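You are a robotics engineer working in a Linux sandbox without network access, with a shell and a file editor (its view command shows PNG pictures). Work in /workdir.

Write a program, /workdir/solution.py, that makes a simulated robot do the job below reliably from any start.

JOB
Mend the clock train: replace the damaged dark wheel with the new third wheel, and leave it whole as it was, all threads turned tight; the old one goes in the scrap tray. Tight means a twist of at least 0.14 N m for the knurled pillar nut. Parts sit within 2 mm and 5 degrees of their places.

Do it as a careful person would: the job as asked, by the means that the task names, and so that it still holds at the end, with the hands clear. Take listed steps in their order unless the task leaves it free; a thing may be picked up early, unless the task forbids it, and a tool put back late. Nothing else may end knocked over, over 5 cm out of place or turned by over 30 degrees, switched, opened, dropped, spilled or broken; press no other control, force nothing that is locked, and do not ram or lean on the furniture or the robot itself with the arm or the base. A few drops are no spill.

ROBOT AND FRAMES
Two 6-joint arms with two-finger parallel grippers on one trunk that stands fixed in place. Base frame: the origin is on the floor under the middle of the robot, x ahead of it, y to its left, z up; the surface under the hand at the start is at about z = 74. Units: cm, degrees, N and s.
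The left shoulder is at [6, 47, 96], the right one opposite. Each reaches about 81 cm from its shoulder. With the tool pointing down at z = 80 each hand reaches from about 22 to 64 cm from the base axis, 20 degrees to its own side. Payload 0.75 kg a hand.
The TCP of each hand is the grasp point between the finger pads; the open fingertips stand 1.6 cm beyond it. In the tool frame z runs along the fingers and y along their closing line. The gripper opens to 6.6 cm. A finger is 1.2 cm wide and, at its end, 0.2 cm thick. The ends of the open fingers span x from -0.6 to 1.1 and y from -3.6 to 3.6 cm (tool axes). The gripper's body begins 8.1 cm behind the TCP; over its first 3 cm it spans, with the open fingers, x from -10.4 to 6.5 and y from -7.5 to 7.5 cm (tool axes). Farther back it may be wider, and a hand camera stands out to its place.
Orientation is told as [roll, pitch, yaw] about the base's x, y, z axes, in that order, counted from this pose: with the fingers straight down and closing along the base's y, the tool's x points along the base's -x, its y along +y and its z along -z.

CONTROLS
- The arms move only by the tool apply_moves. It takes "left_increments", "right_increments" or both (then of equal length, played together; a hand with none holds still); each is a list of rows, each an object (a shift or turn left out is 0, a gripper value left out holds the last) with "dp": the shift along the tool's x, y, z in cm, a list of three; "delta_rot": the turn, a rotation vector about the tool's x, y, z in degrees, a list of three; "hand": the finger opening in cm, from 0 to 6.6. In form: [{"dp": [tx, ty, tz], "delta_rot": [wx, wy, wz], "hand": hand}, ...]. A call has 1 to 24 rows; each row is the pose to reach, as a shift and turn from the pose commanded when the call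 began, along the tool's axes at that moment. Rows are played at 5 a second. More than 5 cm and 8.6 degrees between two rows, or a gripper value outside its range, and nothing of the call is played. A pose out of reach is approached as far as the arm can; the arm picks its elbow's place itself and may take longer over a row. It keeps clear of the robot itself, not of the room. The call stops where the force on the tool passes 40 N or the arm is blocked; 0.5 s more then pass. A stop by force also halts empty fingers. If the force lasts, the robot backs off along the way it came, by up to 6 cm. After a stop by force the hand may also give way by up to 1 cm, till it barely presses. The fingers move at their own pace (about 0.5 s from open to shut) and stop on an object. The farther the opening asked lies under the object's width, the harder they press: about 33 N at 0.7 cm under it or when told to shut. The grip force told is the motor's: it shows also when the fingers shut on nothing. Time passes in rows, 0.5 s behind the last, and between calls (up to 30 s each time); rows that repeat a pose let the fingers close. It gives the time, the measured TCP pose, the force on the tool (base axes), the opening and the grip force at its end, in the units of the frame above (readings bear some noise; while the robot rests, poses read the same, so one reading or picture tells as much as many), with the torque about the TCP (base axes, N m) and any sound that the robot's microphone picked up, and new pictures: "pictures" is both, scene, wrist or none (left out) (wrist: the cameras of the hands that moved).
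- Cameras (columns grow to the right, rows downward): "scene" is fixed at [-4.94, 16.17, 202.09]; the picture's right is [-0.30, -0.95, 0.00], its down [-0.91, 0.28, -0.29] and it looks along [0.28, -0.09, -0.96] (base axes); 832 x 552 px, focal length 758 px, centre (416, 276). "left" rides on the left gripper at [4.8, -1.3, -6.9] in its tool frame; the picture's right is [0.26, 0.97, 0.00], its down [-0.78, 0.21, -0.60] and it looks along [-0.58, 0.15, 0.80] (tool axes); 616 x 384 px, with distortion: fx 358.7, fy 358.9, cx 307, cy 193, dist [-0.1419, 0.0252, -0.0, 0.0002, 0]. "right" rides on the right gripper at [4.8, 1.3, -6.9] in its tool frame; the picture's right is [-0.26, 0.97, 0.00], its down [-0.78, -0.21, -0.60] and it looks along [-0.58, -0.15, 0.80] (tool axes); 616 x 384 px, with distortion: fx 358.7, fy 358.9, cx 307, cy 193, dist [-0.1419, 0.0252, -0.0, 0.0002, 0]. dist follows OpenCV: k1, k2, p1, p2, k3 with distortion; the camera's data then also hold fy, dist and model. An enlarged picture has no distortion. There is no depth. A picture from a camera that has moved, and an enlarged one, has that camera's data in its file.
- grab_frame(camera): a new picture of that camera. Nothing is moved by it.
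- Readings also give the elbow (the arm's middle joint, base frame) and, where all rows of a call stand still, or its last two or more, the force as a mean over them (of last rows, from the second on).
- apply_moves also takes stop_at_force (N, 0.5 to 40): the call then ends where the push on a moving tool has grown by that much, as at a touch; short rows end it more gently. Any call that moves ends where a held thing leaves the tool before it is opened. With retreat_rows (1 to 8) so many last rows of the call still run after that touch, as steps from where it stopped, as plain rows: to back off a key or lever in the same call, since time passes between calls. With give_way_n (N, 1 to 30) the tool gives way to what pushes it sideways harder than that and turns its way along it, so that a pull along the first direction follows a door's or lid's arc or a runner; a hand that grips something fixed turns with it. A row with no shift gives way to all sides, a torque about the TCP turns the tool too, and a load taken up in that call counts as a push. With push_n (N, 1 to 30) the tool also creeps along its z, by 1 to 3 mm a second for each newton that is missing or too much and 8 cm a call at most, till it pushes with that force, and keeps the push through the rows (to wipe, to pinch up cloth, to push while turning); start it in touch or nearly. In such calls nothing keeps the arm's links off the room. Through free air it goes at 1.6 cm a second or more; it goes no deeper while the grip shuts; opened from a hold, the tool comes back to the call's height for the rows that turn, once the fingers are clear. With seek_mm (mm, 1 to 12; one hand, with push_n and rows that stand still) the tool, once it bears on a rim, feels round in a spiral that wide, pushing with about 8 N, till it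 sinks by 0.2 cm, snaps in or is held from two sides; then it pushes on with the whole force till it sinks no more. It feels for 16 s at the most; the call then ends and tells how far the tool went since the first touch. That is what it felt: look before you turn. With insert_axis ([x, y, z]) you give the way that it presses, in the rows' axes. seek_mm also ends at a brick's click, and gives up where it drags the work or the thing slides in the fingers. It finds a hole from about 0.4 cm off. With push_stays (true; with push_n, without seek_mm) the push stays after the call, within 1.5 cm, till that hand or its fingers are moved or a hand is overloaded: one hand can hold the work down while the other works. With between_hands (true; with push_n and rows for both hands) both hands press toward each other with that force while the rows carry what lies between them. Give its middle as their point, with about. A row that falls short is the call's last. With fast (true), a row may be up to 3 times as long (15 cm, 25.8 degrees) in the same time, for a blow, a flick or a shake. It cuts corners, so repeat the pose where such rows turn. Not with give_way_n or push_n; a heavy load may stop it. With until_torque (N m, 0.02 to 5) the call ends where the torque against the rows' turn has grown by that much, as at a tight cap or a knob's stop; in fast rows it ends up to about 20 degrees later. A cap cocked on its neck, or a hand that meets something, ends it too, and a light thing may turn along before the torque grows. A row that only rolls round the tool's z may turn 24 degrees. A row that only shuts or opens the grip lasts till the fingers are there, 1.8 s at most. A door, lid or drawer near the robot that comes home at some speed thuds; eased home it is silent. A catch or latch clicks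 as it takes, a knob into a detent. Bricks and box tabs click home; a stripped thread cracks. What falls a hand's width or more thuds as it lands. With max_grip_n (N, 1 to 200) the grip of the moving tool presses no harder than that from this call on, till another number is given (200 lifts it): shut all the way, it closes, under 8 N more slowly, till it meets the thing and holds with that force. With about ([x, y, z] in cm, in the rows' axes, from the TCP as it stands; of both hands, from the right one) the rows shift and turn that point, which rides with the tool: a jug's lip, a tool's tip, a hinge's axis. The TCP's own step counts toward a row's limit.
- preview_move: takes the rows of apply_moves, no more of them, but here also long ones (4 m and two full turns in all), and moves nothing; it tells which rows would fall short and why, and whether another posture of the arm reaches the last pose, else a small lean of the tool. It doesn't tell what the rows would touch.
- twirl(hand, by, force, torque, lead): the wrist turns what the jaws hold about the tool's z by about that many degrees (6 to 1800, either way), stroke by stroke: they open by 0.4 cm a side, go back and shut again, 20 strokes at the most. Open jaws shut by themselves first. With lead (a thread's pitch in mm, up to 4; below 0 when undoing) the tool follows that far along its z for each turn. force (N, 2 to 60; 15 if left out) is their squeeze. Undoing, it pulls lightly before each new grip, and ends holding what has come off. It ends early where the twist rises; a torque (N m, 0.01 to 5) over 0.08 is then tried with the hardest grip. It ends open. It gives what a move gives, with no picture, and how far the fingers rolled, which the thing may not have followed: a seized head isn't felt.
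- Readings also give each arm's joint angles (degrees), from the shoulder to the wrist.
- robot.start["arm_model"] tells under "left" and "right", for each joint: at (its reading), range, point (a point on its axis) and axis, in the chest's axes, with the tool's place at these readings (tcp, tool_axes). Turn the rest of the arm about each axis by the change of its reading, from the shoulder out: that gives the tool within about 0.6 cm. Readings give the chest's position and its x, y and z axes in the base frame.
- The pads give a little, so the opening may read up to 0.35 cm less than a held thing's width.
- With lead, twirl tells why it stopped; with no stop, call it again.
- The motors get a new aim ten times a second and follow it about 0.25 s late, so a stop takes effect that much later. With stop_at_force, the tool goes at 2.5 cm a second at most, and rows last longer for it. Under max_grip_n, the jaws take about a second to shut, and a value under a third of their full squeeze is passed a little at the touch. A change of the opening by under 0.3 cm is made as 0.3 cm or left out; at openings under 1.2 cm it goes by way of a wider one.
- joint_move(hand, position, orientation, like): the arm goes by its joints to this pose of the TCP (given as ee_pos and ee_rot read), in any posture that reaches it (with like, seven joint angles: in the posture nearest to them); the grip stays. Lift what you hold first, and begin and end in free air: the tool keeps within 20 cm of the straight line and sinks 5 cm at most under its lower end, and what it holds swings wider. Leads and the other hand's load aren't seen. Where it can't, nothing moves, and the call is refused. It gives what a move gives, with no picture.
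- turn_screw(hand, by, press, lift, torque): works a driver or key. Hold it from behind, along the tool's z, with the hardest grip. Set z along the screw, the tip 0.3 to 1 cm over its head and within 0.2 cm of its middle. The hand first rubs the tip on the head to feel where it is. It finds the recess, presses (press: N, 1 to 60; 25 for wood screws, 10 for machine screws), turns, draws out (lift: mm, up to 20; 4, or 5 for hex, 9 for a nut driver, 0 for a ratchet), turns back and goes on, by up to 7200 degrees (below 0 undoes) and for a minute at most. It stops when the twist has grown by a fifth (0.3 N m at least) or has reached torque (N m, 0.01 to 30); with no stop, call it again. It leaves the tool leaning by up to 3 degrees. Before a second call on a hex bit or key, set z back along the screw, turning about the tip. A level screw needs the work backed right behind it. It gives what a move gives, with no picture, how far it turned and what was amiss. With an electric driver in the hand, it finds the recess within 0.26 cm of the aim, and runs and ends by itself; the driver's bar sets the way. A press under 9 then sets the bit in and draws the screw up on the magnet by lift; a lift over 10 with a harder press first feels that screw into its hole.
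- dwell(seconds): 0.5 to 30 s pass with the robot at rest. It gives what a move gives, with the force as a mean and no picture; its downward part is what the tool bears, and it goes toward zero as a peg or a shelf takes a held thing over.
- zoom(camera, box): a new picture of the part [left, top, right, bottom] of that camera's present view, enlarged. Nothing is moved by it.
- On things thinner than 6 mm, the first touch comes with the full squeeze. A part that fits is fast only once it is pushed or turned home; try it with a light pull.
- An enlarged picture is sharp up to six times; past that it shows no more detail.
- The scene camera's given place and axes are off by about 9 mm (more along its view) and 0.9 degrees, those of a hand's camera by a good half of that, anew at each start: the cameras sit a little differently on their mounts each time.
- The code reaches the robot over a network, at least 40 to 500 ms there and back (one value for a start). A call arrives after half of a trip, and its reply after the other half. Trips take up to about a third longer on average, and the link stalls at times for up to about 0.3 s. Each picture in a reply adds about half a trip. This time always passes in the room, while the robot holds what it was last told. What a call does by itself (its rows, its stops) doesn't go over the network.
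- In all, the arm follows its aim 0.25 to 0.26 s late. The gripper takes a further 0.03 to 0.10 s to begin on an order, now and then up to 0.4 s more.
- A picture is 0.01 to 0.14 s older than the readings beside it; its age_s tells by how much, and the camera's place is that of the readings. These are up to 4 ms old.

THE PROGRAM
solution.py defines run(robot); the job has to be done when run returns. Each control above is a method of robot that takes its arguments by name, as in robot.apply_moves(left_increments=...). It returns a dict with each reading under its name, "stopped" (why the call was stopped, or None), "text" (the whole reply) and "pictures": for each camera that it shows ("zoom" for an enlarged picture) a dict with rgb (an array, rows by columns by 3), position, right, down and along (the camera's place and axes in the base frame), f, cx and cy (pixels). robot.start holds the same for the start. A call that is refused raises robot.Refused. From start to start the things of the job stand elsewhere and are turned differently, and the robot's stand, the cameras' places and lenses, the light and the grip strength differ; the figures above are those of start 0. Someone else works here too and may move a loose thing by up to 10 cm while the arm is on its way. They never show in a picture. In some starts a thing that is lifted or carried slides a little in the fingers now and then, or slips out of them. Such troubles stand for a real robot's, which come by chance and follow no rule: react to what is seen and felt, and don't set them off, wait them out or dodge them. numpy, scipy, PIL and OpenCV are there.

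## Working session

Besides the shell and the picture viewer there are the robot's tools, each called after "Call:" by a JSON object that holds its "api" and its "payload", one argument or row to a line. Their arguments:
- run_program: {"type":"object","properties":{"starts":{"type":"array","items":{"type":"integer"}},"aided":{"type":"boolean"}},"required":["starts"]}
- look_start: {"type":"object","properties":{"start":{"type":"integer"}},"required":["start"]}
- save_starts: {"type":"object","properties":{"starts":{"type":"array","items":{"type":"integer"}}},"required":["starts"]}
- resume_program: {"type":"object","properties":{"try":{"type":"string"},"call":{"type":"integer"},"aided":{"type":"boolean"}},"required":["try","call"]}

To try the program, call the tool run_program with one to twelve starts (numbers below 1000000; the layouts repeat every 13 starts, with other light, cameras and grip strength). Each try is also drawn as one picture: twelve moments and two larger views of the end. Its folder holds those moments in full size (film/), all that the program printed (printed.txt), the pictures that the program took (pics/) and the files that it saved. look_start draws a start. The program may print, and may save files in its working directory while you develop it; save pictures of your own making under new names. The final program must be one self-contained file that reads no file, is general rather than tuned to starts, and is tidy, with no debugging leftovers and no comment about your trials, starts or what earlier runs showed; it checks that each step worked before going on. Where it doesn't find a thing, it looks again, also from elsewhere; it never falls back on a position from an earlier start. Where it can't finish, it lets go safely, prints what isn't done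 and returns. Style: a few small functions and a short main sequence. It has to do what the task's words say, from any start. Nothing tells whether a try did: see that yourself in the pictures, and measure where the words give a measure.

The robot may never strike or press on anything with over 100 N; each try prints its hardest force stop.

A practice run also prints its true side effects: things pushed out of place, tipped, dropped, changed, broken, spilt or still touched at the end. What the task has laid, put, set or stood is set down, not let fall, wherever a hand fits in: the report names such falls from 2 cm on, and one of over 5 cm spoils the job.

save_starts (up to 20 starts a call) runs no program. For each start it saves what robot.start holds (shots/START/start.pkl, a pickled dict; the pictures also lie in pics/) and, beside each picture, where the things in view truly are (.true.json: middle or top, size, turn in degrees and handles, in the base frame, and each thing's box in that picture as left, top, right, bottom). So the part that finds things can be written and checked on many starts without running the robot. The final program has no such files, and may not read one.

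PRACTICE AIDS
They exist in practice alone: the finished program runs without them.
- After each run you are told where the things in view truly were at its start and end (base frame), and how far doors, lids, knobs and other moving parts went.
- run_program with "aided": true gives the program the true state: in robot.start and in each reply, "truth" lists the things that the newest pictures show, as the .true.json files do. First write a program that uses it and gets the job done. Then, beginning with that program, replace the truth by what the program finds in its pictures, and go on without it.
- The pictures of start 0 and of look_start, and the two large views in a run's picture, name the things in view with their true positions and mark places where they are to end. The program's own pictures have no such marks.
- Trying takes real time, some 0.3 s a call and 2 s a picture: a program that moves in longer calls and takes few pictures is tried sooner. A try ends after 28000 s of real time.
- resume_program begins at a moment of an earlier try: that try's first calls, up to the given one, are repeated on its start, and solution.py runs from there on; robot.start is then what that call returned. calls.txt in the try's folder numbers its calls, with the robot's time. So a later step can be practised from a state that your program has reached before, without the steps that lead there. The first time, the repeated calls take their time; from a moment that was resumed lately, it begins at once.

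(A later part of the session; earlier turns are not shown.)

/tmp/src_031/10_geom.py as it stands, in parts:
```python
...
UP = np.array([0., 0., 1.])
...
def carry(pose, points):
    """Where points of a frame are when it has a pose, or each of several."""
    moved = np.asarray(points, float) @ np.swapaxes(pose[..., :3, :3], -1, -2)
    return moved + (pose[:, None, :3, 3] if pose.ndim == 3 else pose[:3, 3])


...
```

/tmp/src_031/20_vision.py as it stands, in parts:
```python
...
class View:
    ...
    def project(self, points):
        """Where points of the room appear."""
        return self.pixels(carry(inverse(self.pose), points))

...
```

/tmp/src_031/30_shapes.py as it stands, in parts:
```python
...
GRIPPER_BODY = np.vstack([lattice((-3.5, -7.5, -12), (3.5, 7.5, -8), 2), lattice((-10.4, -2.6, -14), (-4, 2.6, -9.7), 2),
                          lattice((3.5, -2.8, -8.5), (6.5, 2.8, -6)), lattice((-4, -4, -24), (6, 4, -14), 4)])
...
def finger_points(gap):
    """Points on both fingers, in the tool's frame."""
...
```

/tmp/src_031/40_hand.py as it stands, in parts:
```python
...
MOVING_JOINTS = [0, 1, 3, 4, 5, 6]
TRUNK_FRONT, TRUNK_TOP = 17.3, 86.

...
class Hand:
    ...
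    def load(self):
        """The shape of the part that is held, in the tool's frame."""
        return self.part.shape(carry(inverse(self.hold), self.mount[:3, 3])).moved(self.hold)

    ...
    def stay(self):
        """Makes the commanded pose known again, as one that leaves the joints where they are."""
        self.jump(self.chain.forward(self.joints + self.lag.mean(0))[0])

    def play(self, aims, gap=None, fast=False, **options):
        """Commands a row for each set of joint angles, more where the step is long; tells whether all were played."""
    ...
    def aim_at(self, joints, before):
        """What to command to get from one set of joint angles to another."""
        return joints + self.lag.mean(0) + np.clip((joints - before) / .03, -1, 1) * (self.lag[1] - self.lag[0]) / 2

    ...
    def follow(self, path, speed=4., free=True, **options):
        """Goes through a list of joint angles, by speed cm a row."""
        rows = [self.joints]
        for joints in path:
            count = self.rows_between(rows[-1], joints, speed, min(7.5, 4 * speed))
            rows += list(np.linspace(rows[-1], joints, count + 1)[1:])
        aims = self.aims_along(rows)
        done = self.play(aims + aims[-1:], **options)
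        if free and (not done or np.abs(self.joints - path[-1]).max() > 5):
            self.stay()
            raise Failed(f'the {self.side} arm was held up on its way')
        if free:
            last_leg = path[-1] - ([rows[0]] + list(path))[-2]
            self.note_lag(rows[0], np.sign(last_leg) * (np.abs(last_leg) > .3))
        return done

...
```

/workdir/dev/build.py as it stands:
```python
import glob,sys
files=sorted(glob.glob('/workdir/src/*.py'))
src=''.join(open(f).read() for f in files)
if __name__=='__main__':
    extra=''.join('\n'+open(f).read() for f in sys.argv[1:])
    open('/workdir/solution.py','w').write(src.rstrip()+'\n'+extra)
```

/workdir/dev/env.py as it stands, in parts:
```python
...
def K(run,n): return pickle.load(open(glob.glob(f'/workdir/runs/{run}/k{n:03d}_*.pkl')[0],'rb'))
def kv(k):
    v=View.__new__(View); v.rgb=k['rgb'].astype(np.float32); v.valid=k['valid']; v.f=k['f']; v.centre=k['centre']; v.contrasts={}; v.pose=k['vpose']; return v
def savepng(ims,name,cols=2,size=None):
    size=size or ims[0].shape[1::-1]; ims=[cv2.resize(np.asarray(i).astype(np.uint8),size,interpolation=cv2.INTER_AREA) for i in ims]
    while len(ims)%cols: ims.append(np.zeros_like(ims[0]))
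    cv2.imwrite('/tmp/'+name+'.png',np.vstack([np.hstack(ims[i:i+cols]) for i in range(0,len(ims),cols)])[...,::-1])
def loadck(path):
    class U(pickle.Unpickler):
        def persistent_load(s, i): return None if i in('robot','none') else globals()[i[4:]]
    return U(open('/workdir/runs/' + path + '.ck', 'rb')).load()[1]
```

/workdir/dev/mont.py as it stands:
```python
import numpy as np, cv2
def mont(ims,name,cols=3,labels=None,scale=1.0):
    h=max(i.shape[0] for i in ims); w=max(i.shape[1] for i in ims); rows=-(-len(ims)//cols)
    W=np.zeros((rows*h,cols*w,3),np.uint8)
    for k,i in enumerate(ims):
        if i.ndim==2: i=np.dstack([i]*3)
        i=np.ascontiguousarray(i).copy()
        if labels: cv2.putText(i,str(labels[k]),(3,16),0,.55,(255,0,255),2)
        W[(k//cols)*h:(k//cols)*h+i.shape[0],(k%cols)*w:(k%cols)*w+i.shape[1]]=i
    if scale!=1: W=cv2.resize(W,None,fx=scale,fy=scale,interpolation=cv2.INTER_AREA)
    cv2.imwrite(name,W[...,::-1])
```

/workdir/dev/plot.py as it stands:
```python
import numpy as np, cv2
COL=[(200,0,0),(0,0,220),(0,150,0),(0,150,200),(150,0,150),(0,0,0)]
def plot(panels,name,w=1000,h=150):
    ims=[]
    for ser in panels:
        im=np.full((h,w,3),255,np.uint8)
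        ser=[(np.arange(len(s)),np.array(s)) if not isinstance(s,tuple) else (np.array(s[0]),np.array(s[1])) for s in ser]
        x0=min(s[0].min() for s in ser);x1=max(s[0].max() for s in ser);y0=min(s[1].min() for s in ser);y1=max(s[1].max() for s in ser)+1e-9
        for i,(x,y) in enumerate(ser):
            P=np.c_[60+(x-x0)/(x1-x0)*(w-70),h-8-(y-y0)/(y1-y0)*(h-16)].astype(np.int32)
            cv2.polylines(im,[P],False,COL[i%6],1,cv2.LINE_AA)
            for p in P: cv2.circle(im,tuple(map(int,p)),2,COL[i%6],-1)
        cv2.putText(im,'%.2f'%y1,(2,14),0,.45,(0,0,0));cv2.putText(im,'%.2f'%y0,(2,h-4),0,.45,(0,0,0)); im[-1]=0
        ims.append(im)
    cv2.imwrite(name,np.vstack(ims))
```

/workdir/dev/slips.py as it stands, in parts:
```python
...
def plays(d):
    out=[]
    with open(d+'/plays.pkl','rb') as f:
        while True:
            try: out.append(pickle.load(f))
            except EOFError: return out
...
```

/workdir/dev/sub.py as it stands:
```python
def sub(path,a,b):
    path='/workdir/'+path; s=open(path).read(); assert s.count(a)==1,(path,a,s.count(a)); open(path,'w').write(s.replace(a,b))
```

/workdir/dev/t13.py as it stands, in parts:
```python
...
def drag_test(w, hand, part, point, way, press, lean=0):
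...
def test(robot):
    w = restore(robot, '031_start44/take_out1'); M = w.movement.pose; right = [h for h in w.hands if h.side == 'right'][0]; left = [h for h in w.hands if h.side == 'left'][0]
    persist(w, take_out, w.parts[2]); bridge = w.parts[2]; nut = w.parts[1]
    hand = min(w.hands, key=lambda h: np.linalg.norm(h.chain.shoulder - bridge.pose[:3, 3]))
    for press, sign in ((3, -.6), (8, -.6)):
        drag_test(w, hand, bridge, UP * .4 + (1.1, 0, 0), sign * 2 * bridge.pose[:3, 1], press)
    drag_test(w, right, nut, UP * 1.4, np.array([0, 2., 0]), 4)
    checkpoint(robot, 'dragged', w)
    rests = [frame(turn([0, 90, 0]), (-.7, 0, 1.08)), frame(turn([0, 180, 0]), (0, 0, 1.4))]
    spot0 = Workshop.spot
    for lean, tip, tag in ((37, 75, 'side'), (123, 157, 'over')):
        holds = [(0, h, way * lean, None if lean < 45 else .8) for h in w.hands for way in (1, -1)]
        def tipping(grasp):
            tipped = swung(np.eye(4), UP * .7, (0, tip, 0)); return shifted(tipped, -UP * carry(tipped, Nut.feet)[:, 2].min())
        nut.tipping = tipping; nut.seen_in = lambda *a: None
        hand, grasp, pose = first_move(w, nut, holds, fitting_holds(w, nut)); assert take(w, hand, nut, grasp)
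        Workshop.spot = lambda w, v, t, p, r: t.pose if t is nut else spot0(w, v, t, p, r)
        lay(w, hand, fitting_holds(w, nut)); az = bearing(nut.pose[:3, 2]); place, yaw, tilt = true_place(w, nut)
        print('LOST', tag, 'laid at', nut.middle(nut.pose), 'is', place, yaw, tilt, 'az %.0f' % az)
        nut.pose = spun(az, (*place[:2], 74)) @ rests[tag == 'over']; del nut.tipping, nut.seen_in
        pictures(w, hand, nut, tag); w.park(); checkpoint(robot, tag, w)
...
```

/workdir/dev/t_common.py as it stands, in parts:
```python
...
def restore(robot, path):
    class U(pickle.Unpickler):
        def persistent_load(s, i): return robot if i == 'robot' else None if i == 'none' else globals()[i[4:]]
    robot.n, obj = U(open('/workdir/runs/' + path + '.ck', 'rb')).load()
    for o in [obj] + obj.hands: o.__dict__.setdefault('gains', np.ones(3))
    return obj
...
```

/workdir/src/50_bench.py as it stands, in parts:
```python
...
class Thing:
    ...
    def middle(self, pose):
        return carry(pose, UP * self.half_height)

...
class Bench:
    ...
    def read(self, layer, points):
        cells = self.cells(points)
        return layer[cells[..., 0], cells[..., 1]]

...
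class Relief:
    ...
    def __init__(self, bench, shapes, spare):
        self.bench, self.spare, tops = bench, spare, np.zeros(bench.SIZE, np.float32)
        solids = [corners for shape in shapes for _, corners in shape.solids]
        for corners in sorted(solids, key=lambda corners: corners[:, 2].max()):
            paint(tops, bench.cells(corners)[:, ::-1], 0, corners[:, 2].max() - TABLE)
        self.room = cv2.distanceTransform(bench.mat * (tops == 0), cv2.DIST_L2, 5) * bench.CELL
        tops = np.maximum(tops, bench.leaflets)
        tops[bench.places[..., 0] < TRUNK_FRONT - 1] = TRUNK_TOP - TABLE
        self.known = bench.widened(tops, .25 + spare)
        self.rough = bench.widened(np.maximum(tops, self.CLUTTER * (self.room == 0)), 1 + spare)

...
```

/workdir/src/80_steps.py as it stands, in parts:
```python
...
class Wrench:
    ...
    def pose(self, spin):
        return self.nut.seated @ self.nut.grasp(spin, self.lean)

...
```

```bash
cd /workdir && python3 - <<'E'
exec(open('/workdir/dev/env.py').read())
P=[]
with open('runs/034_start44/plays.pkl','rb') as f:
    while True:
        try: P.append(pickle.load(f))
        except EOFError: break
w=loadck('034_start44/dragged'); h=w.hands[0]
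for p in P[-17:-3]:
    pts=carry(p['p1'],np.vstack([finger_points(2.1),GRIPPER_BODY])); i=pts[:,0].argmin()
    print(p['who'][:2],'lag',p['aims'][-1]-p['q1'],p['p1'][:3,3],p['F1'],'nearest',pts[i])
print(P[-5]['p1'][:3,:3], h.pose[:3,3]-h.reading[:3,3])
E
```

```text
['line', 'close_on'] lag [-0.29 -0.62 -0.95  0.57 -0.01 -0.27] [ 27.59 -11.82  75.88] [-1.4  4.6  1.4] nearest [20.04 -7.49 87.57]
['settle', 'close_on'] lag [ 0.04 -1.49 -0.53  0.74 -0.17 -0.04] [ 27.62 -11.81  75.88] [ 0.1 -1.2 -0.9] nearest [20.08 -7.5  87.59]
['settle', 'close_on'] lag [ 0.02 -1.49 -0.52  1.04 -0.31 -0.73] [ 27.56 -11.78  75.86] [-0.3  0.5  0.7] nearest [20.06 -9.85 84.37]
['settle', 'close_on'] lag [-0.01 -1.44 -0.61  0.79 -0.2  -0.62] [ 27.54 -11.83  75.91] [ 0.5 -0.5 -1.2] nearest [20.04 -7.51 87.64]
['grip', 'close_on'] lag [-0.   -1.43 -0.58  0.24 -0.31 -0.3 ] [ 27.48 -11.88  75.97] [-0.7  0.8 -0.8] nearest [20.   -4.3  80.33]
['line', 'take'] lag [ 0.01 -2.4   0.05  0.55 -0.19 -0.27] [ 27.51 -11.94  77.59] [ 3.7 -4.9 -3.9] nearest [20.02 -4.37 81.95]
['travel', 'lay'] lag [ 0.08 -0.39 -0.25  0.11  0.33  0.23] [25.46  8.27 79.86] [ 0.9 -1.4  1.7] nearest [17.98  0.64 84.14]
['line', 'sink'] lag [ 0.14  0.89 -1.15 -0.17 -0.94  0.81] [25.39  8.28 77.76] [-2.   6.   1.7] nearest [17.92  0.65 82.04]
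['line', 'sink'] lag [ 0.09  1.48 -1.28 -0.22 -1.3   0.89] [25.37  8.24 77.69] [-1.2  4.7  1. ] nearest [17.9   0.61 81.99]
['line', 'sink'] lag [ 0.02  1.85 -1.36 -0.36 -1.32  0.93] [25.33  8.14 77.69] [-2.   4.9  2. ] nearest [17.86  0.54 82.03]
['line', 'sink'] lag [-0.01  2.02 -1.37 -0.47 -1.2   0.98] [25.34  8.05 77.54] [-1.1  1.7  1.9] nearest [17.88  0.47 81.93]
['line', 'sink'] lag [ 0.04  2.33 -1.37 -0.59 -1.66  1.06] [25.31  8.07 77.61] [-1.6  4.3  1.2] nearest [17.87  0.46 82.  ]
['line', 'sink'] lag [ 0.04  2.8  -1.52 -0.65 -1.7   1.35] [25.3   7.98 77.68] [-0.8  5.   0.6] nearest [17.83  0.42 82.12]
['relax', 'let_go'] lag [ 0.04  0.76 -0.49 -0.38 -2.16  0.62] [25.06  7.85 79.74] [ 1.4 -2.  -2.2] nearest [17.69  0.3  84.34]
[[ 0.01  1.   -0.01]
 [ 0.8  -0.    0.6 ]
 [ 0.6  -0.02 -0.8 ]] [-0.35  0.04  0.11]
```

```bash
cd /workdir && ls runs/034_start44/film/ && python3 -c "
import cv2,glob,numpy as np
f=sorted(glob.glob('runs/034_start44/film/*'))
print(f)
"
```

```text
00_230s.png
01_256s.png
02_270s.png
03_290s.png
04_290s.png
05_308s.png
06_313s.png
07_314s.png
08_335s.png
09_335s.png
10_358s.png
11_381s.png
['runs/034_start44/film/00_230s.png', 'runs/034_start44/film/01_256s.png', 'runs/034_start44/film/02_270s.png', 'runs/034_start44/film/03_290s.png', 'runs/034_start44/film/04_290s.png', 'runs/034_start44/film/05_308s.png', 'runs/034_start44/film/06_313s.png', 'runs/034_start44/film/07_314s.png', 'runs/034_start44/film/08_335s.png', 'runs/034_start44/film/09_335s.png', 'runs/034_start44/film/10_358s.png', 'runs/034_start44/film/11_381s.png']
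```

```bash
cd /workdir && python3 - <<'E'
exec(open('/workdir/dev/env.py').read())
import collections
def plays(d):
    out=[]
    with open(d+'/plays.pkl','rb') as f:
        while True:
            try: out.append(pickle.load(f))
            except EOFError: return out
D=collections.defaultdict(list); near=[]
for d in sorted(glob.glob('runs/03[01]_start*')):
    best=None
    for p in plays(d):
        if p['stopped'] or 'push_n' in p['opts']: continue
        dev=p['aim1']-p['q1']-np.array([0,-1.2,-.6,0,0,0])
        who=[x for x in p['who'] if x!='line'][0]; D[who].append(np.abs(dev))
        pts=carry(p['p1'],np.vstack([finger_points(2.1),GRIPPER_BODY])); pts=pts[pts[:,2]<88]
        if len(pts) and (best is None or pts[:,0].min()<best[0][0]): best=(pts[pts[:,0].argmin()],dev,who,p['side'])
    if best[0][0]<20.5: print(d[5:],*best)
for k,v in D.items(): print('%-12s'%k,len(v),np.percentile(v,99,axis=0),np.max(v,0))
E
```

```text
030_start30 [18.82  1.23 86.24] [ 0.06  0.91  0.22 -0.02 -0.13  0.16] sink left
030_start31 [19.02  0.83 87.05] [-0.3   0.61  0.43  0.28 -0.33 -0.53] sink left
030_start32 [17.82 11.36 86.  ] [-0.4   0.92 -0.46 -0.35  0.1  -0.36] sink left
030_start33 [ 18.82 -18.93  81.62] [-0.44  0.86  0.74 -0.56  0.09  0.43] close_on right
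030_start35 [ 19.28 -14.64  85.58] [-0.12  0.14  0.1   0.02  0.01 -0.12] relax right
030_start37 [18.15  3.76 86.72] [ 0.01 -1.28 -0.08 -0.14  0.09  0.07] take left
030_start38 [18.09  8.19 87.68] [-0.13  1.14 -0.05  0.18  0.23 -0.06] travel left
030_start39 [19.79  3.17 86.16] [-0.57  0.73 -0.38  0.18 -0.25 -0.69] sink left
031_start22 [ 19.94 -19.24  87.  ] [ 0.1   0.85  0.46 -0.29 -0.    0.38] travel right
031_start35 [ 19.5  -11.78  85.86] [ 0.02  0.77  0.72  0.18 -0.18  0.21] sink right
031_start44 [ 18.12 -13.37  85.56] [-0.04  0.07  0.25 -0.14 -0.02  0.06] grip right
031_start46 [ 20.34 -15.18  84.07] [-0.09  1.07  0.34  0.15  0.15 -0.43] sink right
travel       825 [0.52 1.35 1.37 0.95 0.84 1.15] [0.61 1.71 2.89 1.62 1.72 2.01]
close_on     522 [0.58 1.57 1.35 1.16 0.93 1.44] [0.75 1.94 2.06 2.21 1.7  2.5 ]
grip         483 [0.56 1.5  1.05 0.97 0.8  0.98] [1.95 2.35 1.86 1.6  0.91 1.77]
swing        2188 [0.75 1.37 1.88 0.75 1.08 0.87] [3.77 1.98 3.   1.02 2.29 1.42]
settle       1252 [0.53 1.77 1.75 0.81 0.91 0.71] [4.32 2.34 3.57 1.66 1.69 1.56]
spy          148 [0.87 2.05 1.3  1.19 1.19 0.67] [0.97 2.19 1.37 1.6  1.37 0.71]
sink         792 [0.49 1.33 1.13 0.99 0.86 1.01] [0.61 1.55 1.83 1.5  1.31 1.55]
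relax        200 [0.21 0.47 0.71 0.98 0.67 1.01] [0.24 0.6  0.73 1.09 0.79 1.11]
lift         365 [0.18 1.58 1.48 0.58 1.03 0.91] [0.26 2.17 3.49 1.64 1.78 1.85]
take         166 [0.18 1.78 1.33 0.91 1.03 1.4 ] [0.19 2.05 1.62 1.06 1.59 1.49]
insert       91 [0.62 1.07 1.85 0.84 1.14 0.95] [0.67 1.15 1.93 0.87 1.16 1.02]
line_up      104 [0.57 1.4  1.69 0.8  0.81 0.89] [0.58 1.95 1.75 1.31 1.05 1.29]
find_stud    37 [0.54 1.15 1.82 0.47 1.24 0.5 ] [0.57 1.24 2.24 0.47 1.44 0.51]
back_off     21 [0.35 1.66 3.01 0.33 1.2  1.  ] [0.35 1.74 3.46 0.34 1.31 1.08]
find_holes   13 [0.07 1.69 1.38 0.32 0.67 0.49] [0.07 1.78 1.5  0.32 0.67 0.49]
start_over   3 [0.22 1.57 2.36 0.57 1.31 0.84] [0.23 1.58 2.39 0.57 1.33 0.85]
```

```bash
cd /workdir && python3 - <<'E'
exec(open('dev/sub.py').read())
sub('src/40_hand.py',"TRUNK_FRONT, TRUNK_TOP = 17.3, 86.","TRUNK_FRONT, TRUNK_TOP = 18.8, 86.")
sub('src/50_bench.py',"TRUNK_FRONT - 1]","TRUNK_FRONT - 2.5]")
sub('src/40_hand.py','''        done = self.play(aims + aims[-1:], **options)
        if free and (not''','''        done = self.play(aims + aims[-1:], **options)
        if free and done and np.abs(self.joints - path[-1]).max() > 3.5:
            self.stay()
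            done = self.play([self.aim_at(path[-1], self.joints)] * 2)
        if free and (not''')
s=open('dev/t13.py').read()
a=s.index("    w = restore(robot"); b=s.index("    rests = [")
s=s[:a]+'''    w = restore(robot, '034_start44/dragged'); bridge = w.parts[2]; nut = w.parts[1]
    right = [h for h in w.hands if h.side == 'right'][0]; left = [h for h in w.hands if h.side == 'left'][0]
    drag_test(w, left, bridge, UP * .4 + (-6.5, 0, 0), -2.5 * bridge.pose[:3, 0], 4)
'''+s[b:]
open('dev/t13.py','w').write(s)
E
python3 dev/build.py dev/t_common.py dev/t13.py
```

```text
(no output)
```

Call:
{"api": "resume_program", "payload": {
  "try": "034_start44",
  "call": 165,
  "aided": true
}}

```text
start 44: the program ran to its end; ended at 449 s after 63 calls; force stops 0; side effects: none; picture: runs/035_start44/film.png
truly, at the start (base frame, cm): spring barrel middle [38.5, -1.8, 78.9], turned -90.0 degrees; centre wheel middle [38.5, -5.5, 78.9], turned -90.0 degrees; third wheel middle [33.7, 23.4, 75.7], turned 78.0 degrees; escape wheel middle [38.5, -11.6, 78.9], turned -90.0 degrees; train bridge middle [38.5, -6.0, 81.8], turned -90.0 degrees; knurled pillar nut middle [38.5, 2.7, 82.7], turned -90.0 degrees; knurled pillar nut middle [38.5, -14.7, 82.7], turned -90.0 degrees; damaged dark wheel middle [38.5, -8.8, 78.9], turned -90.0 degrees; scrap top [35.5, -26.5, 74.4], turned -90.0 degrees; wheel block middle [36.0, 13.0, 75.0], turned -90.0 degrees; sweep hand middle [25.5, 33.5, 76.1], turned -90.0 degrees; scrap tray middle [35.5, -26.5, 75.2], turned -90.0 degrees; long clock hand middle [25.9, 39.0, 76.0], turned -90.0 degrees; hands board middle [25.7, 43.0, 75.0], turned -90.0 degrees; short clock hand middle [25.0, 44.5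, 76.0], turned -90.0 degrees; leaflet middle [65.5, -8.2, 87.3], turned -99.0 degrees
truly, at the end (base frame, cm): 
LOST drag train 4 deep -0.98 way [-0.   2.5] moved [0.2 1.4] -1.0 0
 LOST side laid at [27.    8.   75.15] is [27.01  8.25 75.1 ] 2.0 90 az -90
 CRASH
```

```bash
cd /workdir; grep -v "sight\|settle\|  rest" runs/035_start44/log.txt | cut -c1-190 | tail -30; ls runs/035_start44
```

```text
pressed True t 347.6 [ 0.15 -0.06 -0.11] gap 0.0 20.7 F [-0.1  1.   4.7] T [ 0.05  0.1  -0.01]
dragged t 349.9 [ 0.25  1.59 -0.12] gap 0.0 20.6 F [ 4.4 -5.2  1.8] T [0.   0.08 0.08]
LOST drag train 4 deep -0.98 way [-0.   2.5] moved [0.2 1.4] -1.0 0
  spot k2 train bridge True [48.04  8.9  73.94] az -91 tilt 1 sup 0.92 n 303 cpu 0.6
  spot k4 second pillar nut True [ 27.53 -12.37  74.71] az -0 tilt 0 sup 0.82 n 41 cpu 0.1
LOST side laid at [27.    8.   75.15] is [27.01  8.25 75.1 ] 2.0 90 az -90
CHECKPOINT side call 206 t 408.4
Traceback (most recent call last):
  File "solution.py", line 1994, in run
    try: test(Count(robot))
         ~~~~^^^^^^^^^^^^^^
  File "solution.py", line 2059, in test
    lay(w, hand, fitting_holds(w, nut)); az = bearing(nut.pose[:3, 2]); place, yaw, tilt = true_place(w, nut)
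                                                                                           ~~~~~~~~~~^^^^^^^^
  File "solution.py", line 2023, in true_place
    t = min(T, key=lambda t: np.linalg.norm(carry(W, t[:3]) - part.middle(part.pose))); return carry(W, t[:3]), t[3], t[4]
ValueError: min() iterable argument is empty
CRASH
calls.txt
film
film.png
k001_look.pkl
k002_spot.pkl
k003_look.pkl
k004_spot.pkl
k005_look.pkl
k006_look.pkl
k007_sideS.pkl
k008_look.pkl
k009_sideH.pkl
k010_look.pkl
k011_sideH.pkl
k012_look.pkl
k013_look.pkl
k014_look.pkl
log.txt
pics
plays.pkl
printed.txt
side.ck
solution.py
```

View /workdir/runs/035_start44/film.png

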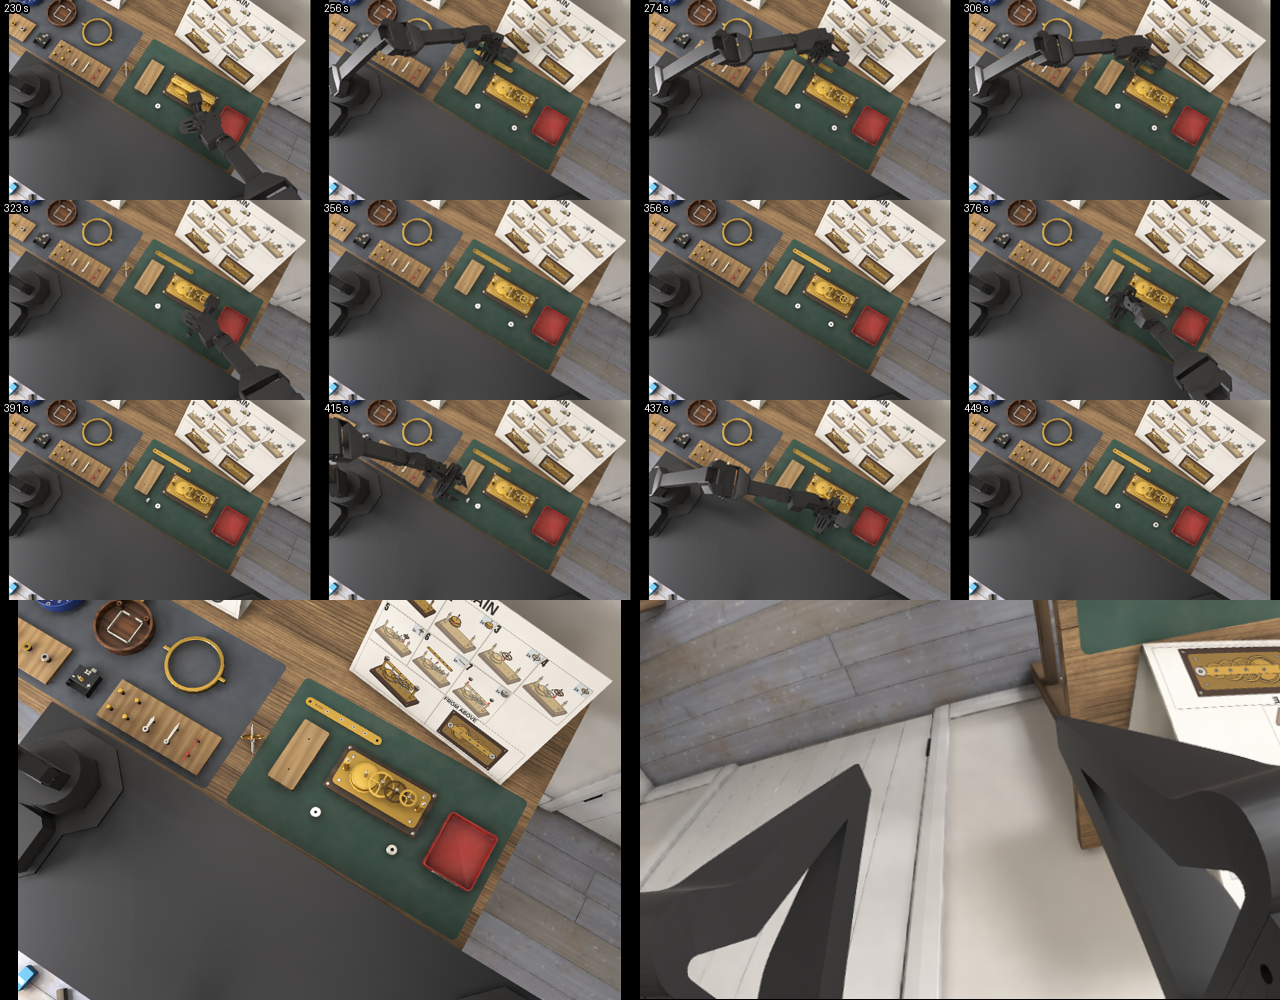

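```bash
cd /workdir && tail -22 runs/035_start44/log.txt | head -12 | cut -c1-180; tail -3 runs/035_start44/calls.txt
```

```text
  sight k8 r t 397.9 True [ 0.16  0.    0.23 -0.33  0.12 -0.04] sup 0.95 n 216 sd [0.04 0.05 0.09]
  sight k10 r t 401.6 False [-0.03  0.04 -0.1   0.26 -0.04  0.03] sup 0.00 n 0 sd [0.17 0.16 0.17]
CHECKPOINT side call 206 t 408.4
  rest l spare 1.25 None  cpu 0.2
  rest l spare 0.5 [ 28.5  -14.5   75.07] tool tilt 34 slack 6.0 cpu 0.1
  sight k12 l t 414.8 False [-0.01 -0.   -0.01 -0.01 -0.01  0.01] sup 0.00 n 0 sd [0.19 0.33 0.18]
  settle False [ 0.16 -0.18  0.19] [-0.23 -0.49  0.11] dt 2.8
  rest l spare 1.25 None  cpu 0.2
  rest l spare 0.5 [ 28.5  -14.5   75.07] tool tilt 34 slack 6.2 cpu 0.1
  sight k13 l t 433.4 True [-0.09  0.12 -0.03  0.12 -0.1   0.03] sup 0.64 n 55 sd [0.06 0.1  0.08]
  sight k14 l t 441.5 True [-0.02  0.02 -0.01  0.05 -0.    0.  ] sup 0.73 n 51 sd [0.05 0.09 0.07]
Traceback (most recent call last):
226 447.4 s apply_moves
227 448.5 s apply_moves
228 448.7 s grab_frame
```

```bash
cd /workdir && python3 - <<'E'
exec(open('dev/sub.py').read())
sub('dev/t13.py',"    w = restore(robot, '034_start44/dragged')","    w = restore(robot, '035_start44/side')")
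sub('dev/t13.py',"    drag_test(w, left, bridge, UP * .4 + (-6.5, 0, 0), -2.5 * bridge.pose[:3, 0], 4)\n","")
sub('dev/t13.py',"((37, 75, 'side'), (123, 157, 'over'))","((123, 157, 'over'),)")
sub('dev/t13.py',"    t = min(T, key","    if not T: return part.middle(part.pose), None, None\n    t = min(T, key")
E
python3 dev/build.py dev/t_common.py dev/t13.py
```

```text
(no output)
```

Call:
{"api": "resume_program", "payload": {
  "try": "035_start44",
  "call": 206,
  "aided": true
}}

```text
start 44: the program ran to its end; ended at 457 s after 26 calls; force stops 0; side effects: none; picture: runs/036_start44/film.png
truly, at the start (base frame, cm): spring barrel middle [38.5, -1.8, 78.9], turned -90.0 degrees; centre wheel middle [38.5, -5.5, 78.9], turned -90.0 degrees; third wheel middle [33.7, 23.4, 75.7], turned 78.0 degrees; escape wheel middle [38.5, -11.6, 78.9], turned -90.0 degrees; train bridge middle [38.5, -6.0, 81.8], turned -90.0 degrees; knurled pillar nut middle [38.5, 2.7, 82.7], turned -90.0 degrees; knurled pillar nut middle [38.5, -14.7, 82.7], turned -90.0 degrees; damaged dark wheel middle [38.5, -8.8, 78.9], turned -90.0 degrees; scrap top [35.5, -26.5, 74.4], turned -90.0 degrees; wheel block middle [36.0, 13.0, 75.0], turned -90.0 degrees; sweep hand middle [25.5, 33.5, 76.1], turned -90.0 degrees; scrap tray middle [35.5, -26.5, 75.2], turned -90.0 degrees; long clock hand middle [25.9, 39.0, 76.0], turned -90.0 degrees; hands board middle [25.7, 43.0, 75.0], turned -90.0 degrees; short clock hand middle [25.0, 44.5, 76.0], turned -90.0 degrees; leaflet middle [65.5, -8.2, 87.3], turned -99.0 degrees
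truly, at the end (base frame, cm): spring barrel middle [38.5, -1.8, 78.9], turned -90.0 degrees; centre wheel middle [38.5, -5.5, 78.9], turned -90.0 degrees; third wheel middle [33.7, 23.4, 75.7], turned 78.0 degrees; escape wheel middle [38.5, -11.6, 78.9], turned -90.0 degrees; train bridge middle [48.0, 8.9, 74.2], turned -91.0 degrees; knurled pillar nut middle [27.1, 3.4, 74.7], turned 1.0 degrees; knurled pillar nut middle [27.1, 8.3, 75.1], turned 2.0 degrees; damaged dark wheel middle [38.5, -8.8, 78.9], turned -90.0 degrees; scrap top [35.5, -26.5, 74.4], turned -90.0 degrees; wheel block middle [36.0, 13.0, 75.0], turned -90.0 degrees; glazed clock bezel middle [42.0, 44.5, 74.7], turned -90.0 degrees; sweep hand middle [25.5, 33.5, 76.1], turned -90.0 degrees; long clock hand middle [25.9, 39.0, 76.0], turned -90.0 degrees; hands board middle [25.7, 43.0, 75.0], turned -90.0 degrees; short clock hand middle [25.0, 44.5, 76.0], turned -90.0 degrees; hour stud middle [27.9, 49.8, 76.1], turned -90.0 degrees
CRASH
```

```bash
cd /workdir; grep "CHECK" runs/036_start44/log.txt; python3 - <<'E'
exec(open('/workdir/dev/env.py').read())
ims=[]
def crop(k,r=2.2):
    v=kv(k); c=v.project(k['place']); s=int(2*r*v.f/np.linalg.norm(k['place']-v.pose[:3,3])); return cv2.resize(cv2.getRectSubPix(v.rgb,(s,s),tuple(c.tolist())),(240,240),interpolation=cv2.INTER_CUBIC).clip(0,255)
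for f in sorted(glob.glob('runs/035_start44/k*side*.pkl'))+sorted(glob.glob('runs/036_start44/k*over*.pkl')):
    ims.append(crop(pickle.load(open(f,'rb')))); print(f[-14:],end=' ')
k=K('031_start43',13); ims.append(crop(k))
for r,n in (('035_start44',4),('034_start44',11),('034_start44',13)): ims.append(crop(K(r,n)))
savepng(ims,'nuts',4)
E
```

```text
k007_sideS.pkl k009_sideH.pkl k011_sideH.pkl 
```

View /tmp/nuts.png

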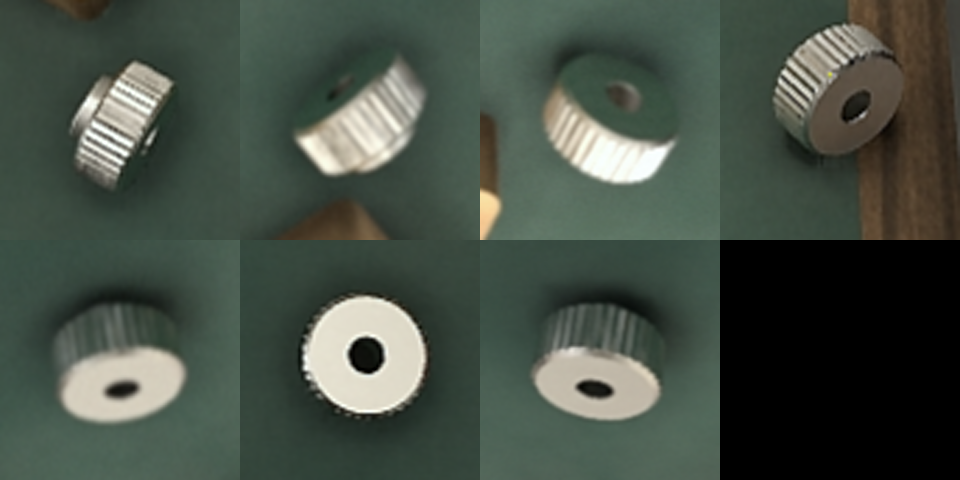

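```bash
cd /workdir && cat runs/036_start44/log.txt | cut -c1-170 | tail -22; cat runs/036_start44/calls.txt | tail -3
```

```text
  spot k10 second pillar nut False [ 28.37 -28.76  74.71] az -0 tilt 0 sup 0.20 n 8 cpu 0.1
  spot k11 second pillar nut False [26.95  7.82 74.85] az 0 tilt 0 sup 0.28 n 12 cpu 0.1
  spot k12 second pillar nut False [43.28 14.37 74.59] az -0 tilt 0 sup 0.09 n 3 cpu 0.1
  spot k13 second pillar nut False [59.12 -8.9  74.71] az 0 tilt 0 sup 0.30 n 10 cpu 0.1
  spot k14 second pillar nut False [ 57.31 -28.44  74.77] az -0 tilt 0 sup 0.16 n 5 cpu 0.1
  spot k15 second pillar nut False [59.52 13.36 74.7 ] az 0 tilt 0 sup 0.18 n 6 cpu 0.1
Traceback (most recent call last):
  File "solution.py", line 1994, in run
    try: test(Count(robot))
         ~~~~^^^^^^^^^^^^^^
  File "solution.py", line 2057, in test
    hand, grasp, pose = first_move(w, nut, holds, fitting_holds(w, nut)); assert take(w, hand, nut, grasp)
                                                                                 ~~~~^^^^^^^^^^^^^^^^^^^^^
  File "solution.py", line 1496, in take
    grasp = approach(shop, hand, part, grasp)
  File "solution.py", line 1470, in approach
    part.pose = shop.search(part) if seen is None else seen
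                ~~~~~~~~~~~^^^^^^
  File "solution.py", line 1260, in search
    raise Failed(f'the {thing.name} is nowhere to be seen')
<run_path>.Failed: the second pillar nut is nowhere to be seen
CRASH
230 453.8 s grab_frame
231 456.6 s apply_moves
232 456.8 s grab_frame
```

```bash
cd /workdir && grep -n "shape_from\|\.shape(\|def shape\|_shape(eye" src/*.py dev/t_common.py | cut -c1-170
```

```text
src/20_vision.py:260:def slide_along_table(view, shape_from, pose, reach):
src/20_vision.py:263:    shape_from gives the thing's shape as seen from a point in its own frame.
src/20_vision.py:265:    shape = shape_from(carry(inverse(pose), view.pose[:3, 3])).moved(pose)
src/20_vision.py:273:def refine(view, shape_from, pose, pivot, spread, reaches=(8, 5, 3, 3)):
src/20_vision.py:275:    shape = shape_from(carry(inverse(pose), view.pose[:3, 3]))
src/20_vision.py:283:def between_pads(view, shape_from, pose, tool, tilts):
src/20_vision.py:286:    fits = [refine(view, shape_from, swung(pose, pads[:3, 3], pads[:3, 1] * tilt), pads, [.3, .05, .3, 1.2, 8, 1.2],
src/20_vision.py:292:def candidates(view, shape_from, guesses, reach):
src/20_vision.py:294:    slid = [slide_along_table(view, shape_from, pose, reach) for pose in guesses]
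src/20_vision.py:298:def locate(view, shape_from, guesses, reach, spread):
src/20_vision.py:300:    middle, usual = shape_from(UP * 50).points.mean(0), angle(guesses[0][:3, 2], UP)
src/20_vision.py:301:    fits = [refine(view, shape_from, pose, frame(position=carry(pose, middle)), spread, (12, 8, 5, 3, 3))
src/20_vision.py:302:            for pose in candidates(view, shape_from, guesses, reach)[:max(4, len(guesses) // 15)]]
src/30_shapes.py:66:def jewels_shape(eye=None):
src/30_shapes.py:74:def nut_shape(eye=None):
src/40_hand.py:116:        return self.part.shape(carry(inverse(self.hold), self.mount[:3, 3])).moved(self.hold)
src/50_bench.py:23:        return self.shape(UP * 50).moved(self.pose)
src/50_bench.py:32:    def shape(self, eye):
src/50_bench.py:39:    def shape(self, eye):
src/50_bench.py:133:    def shape(self, eye):
src/50_bench.py:166:    def shape(self, eye):
```

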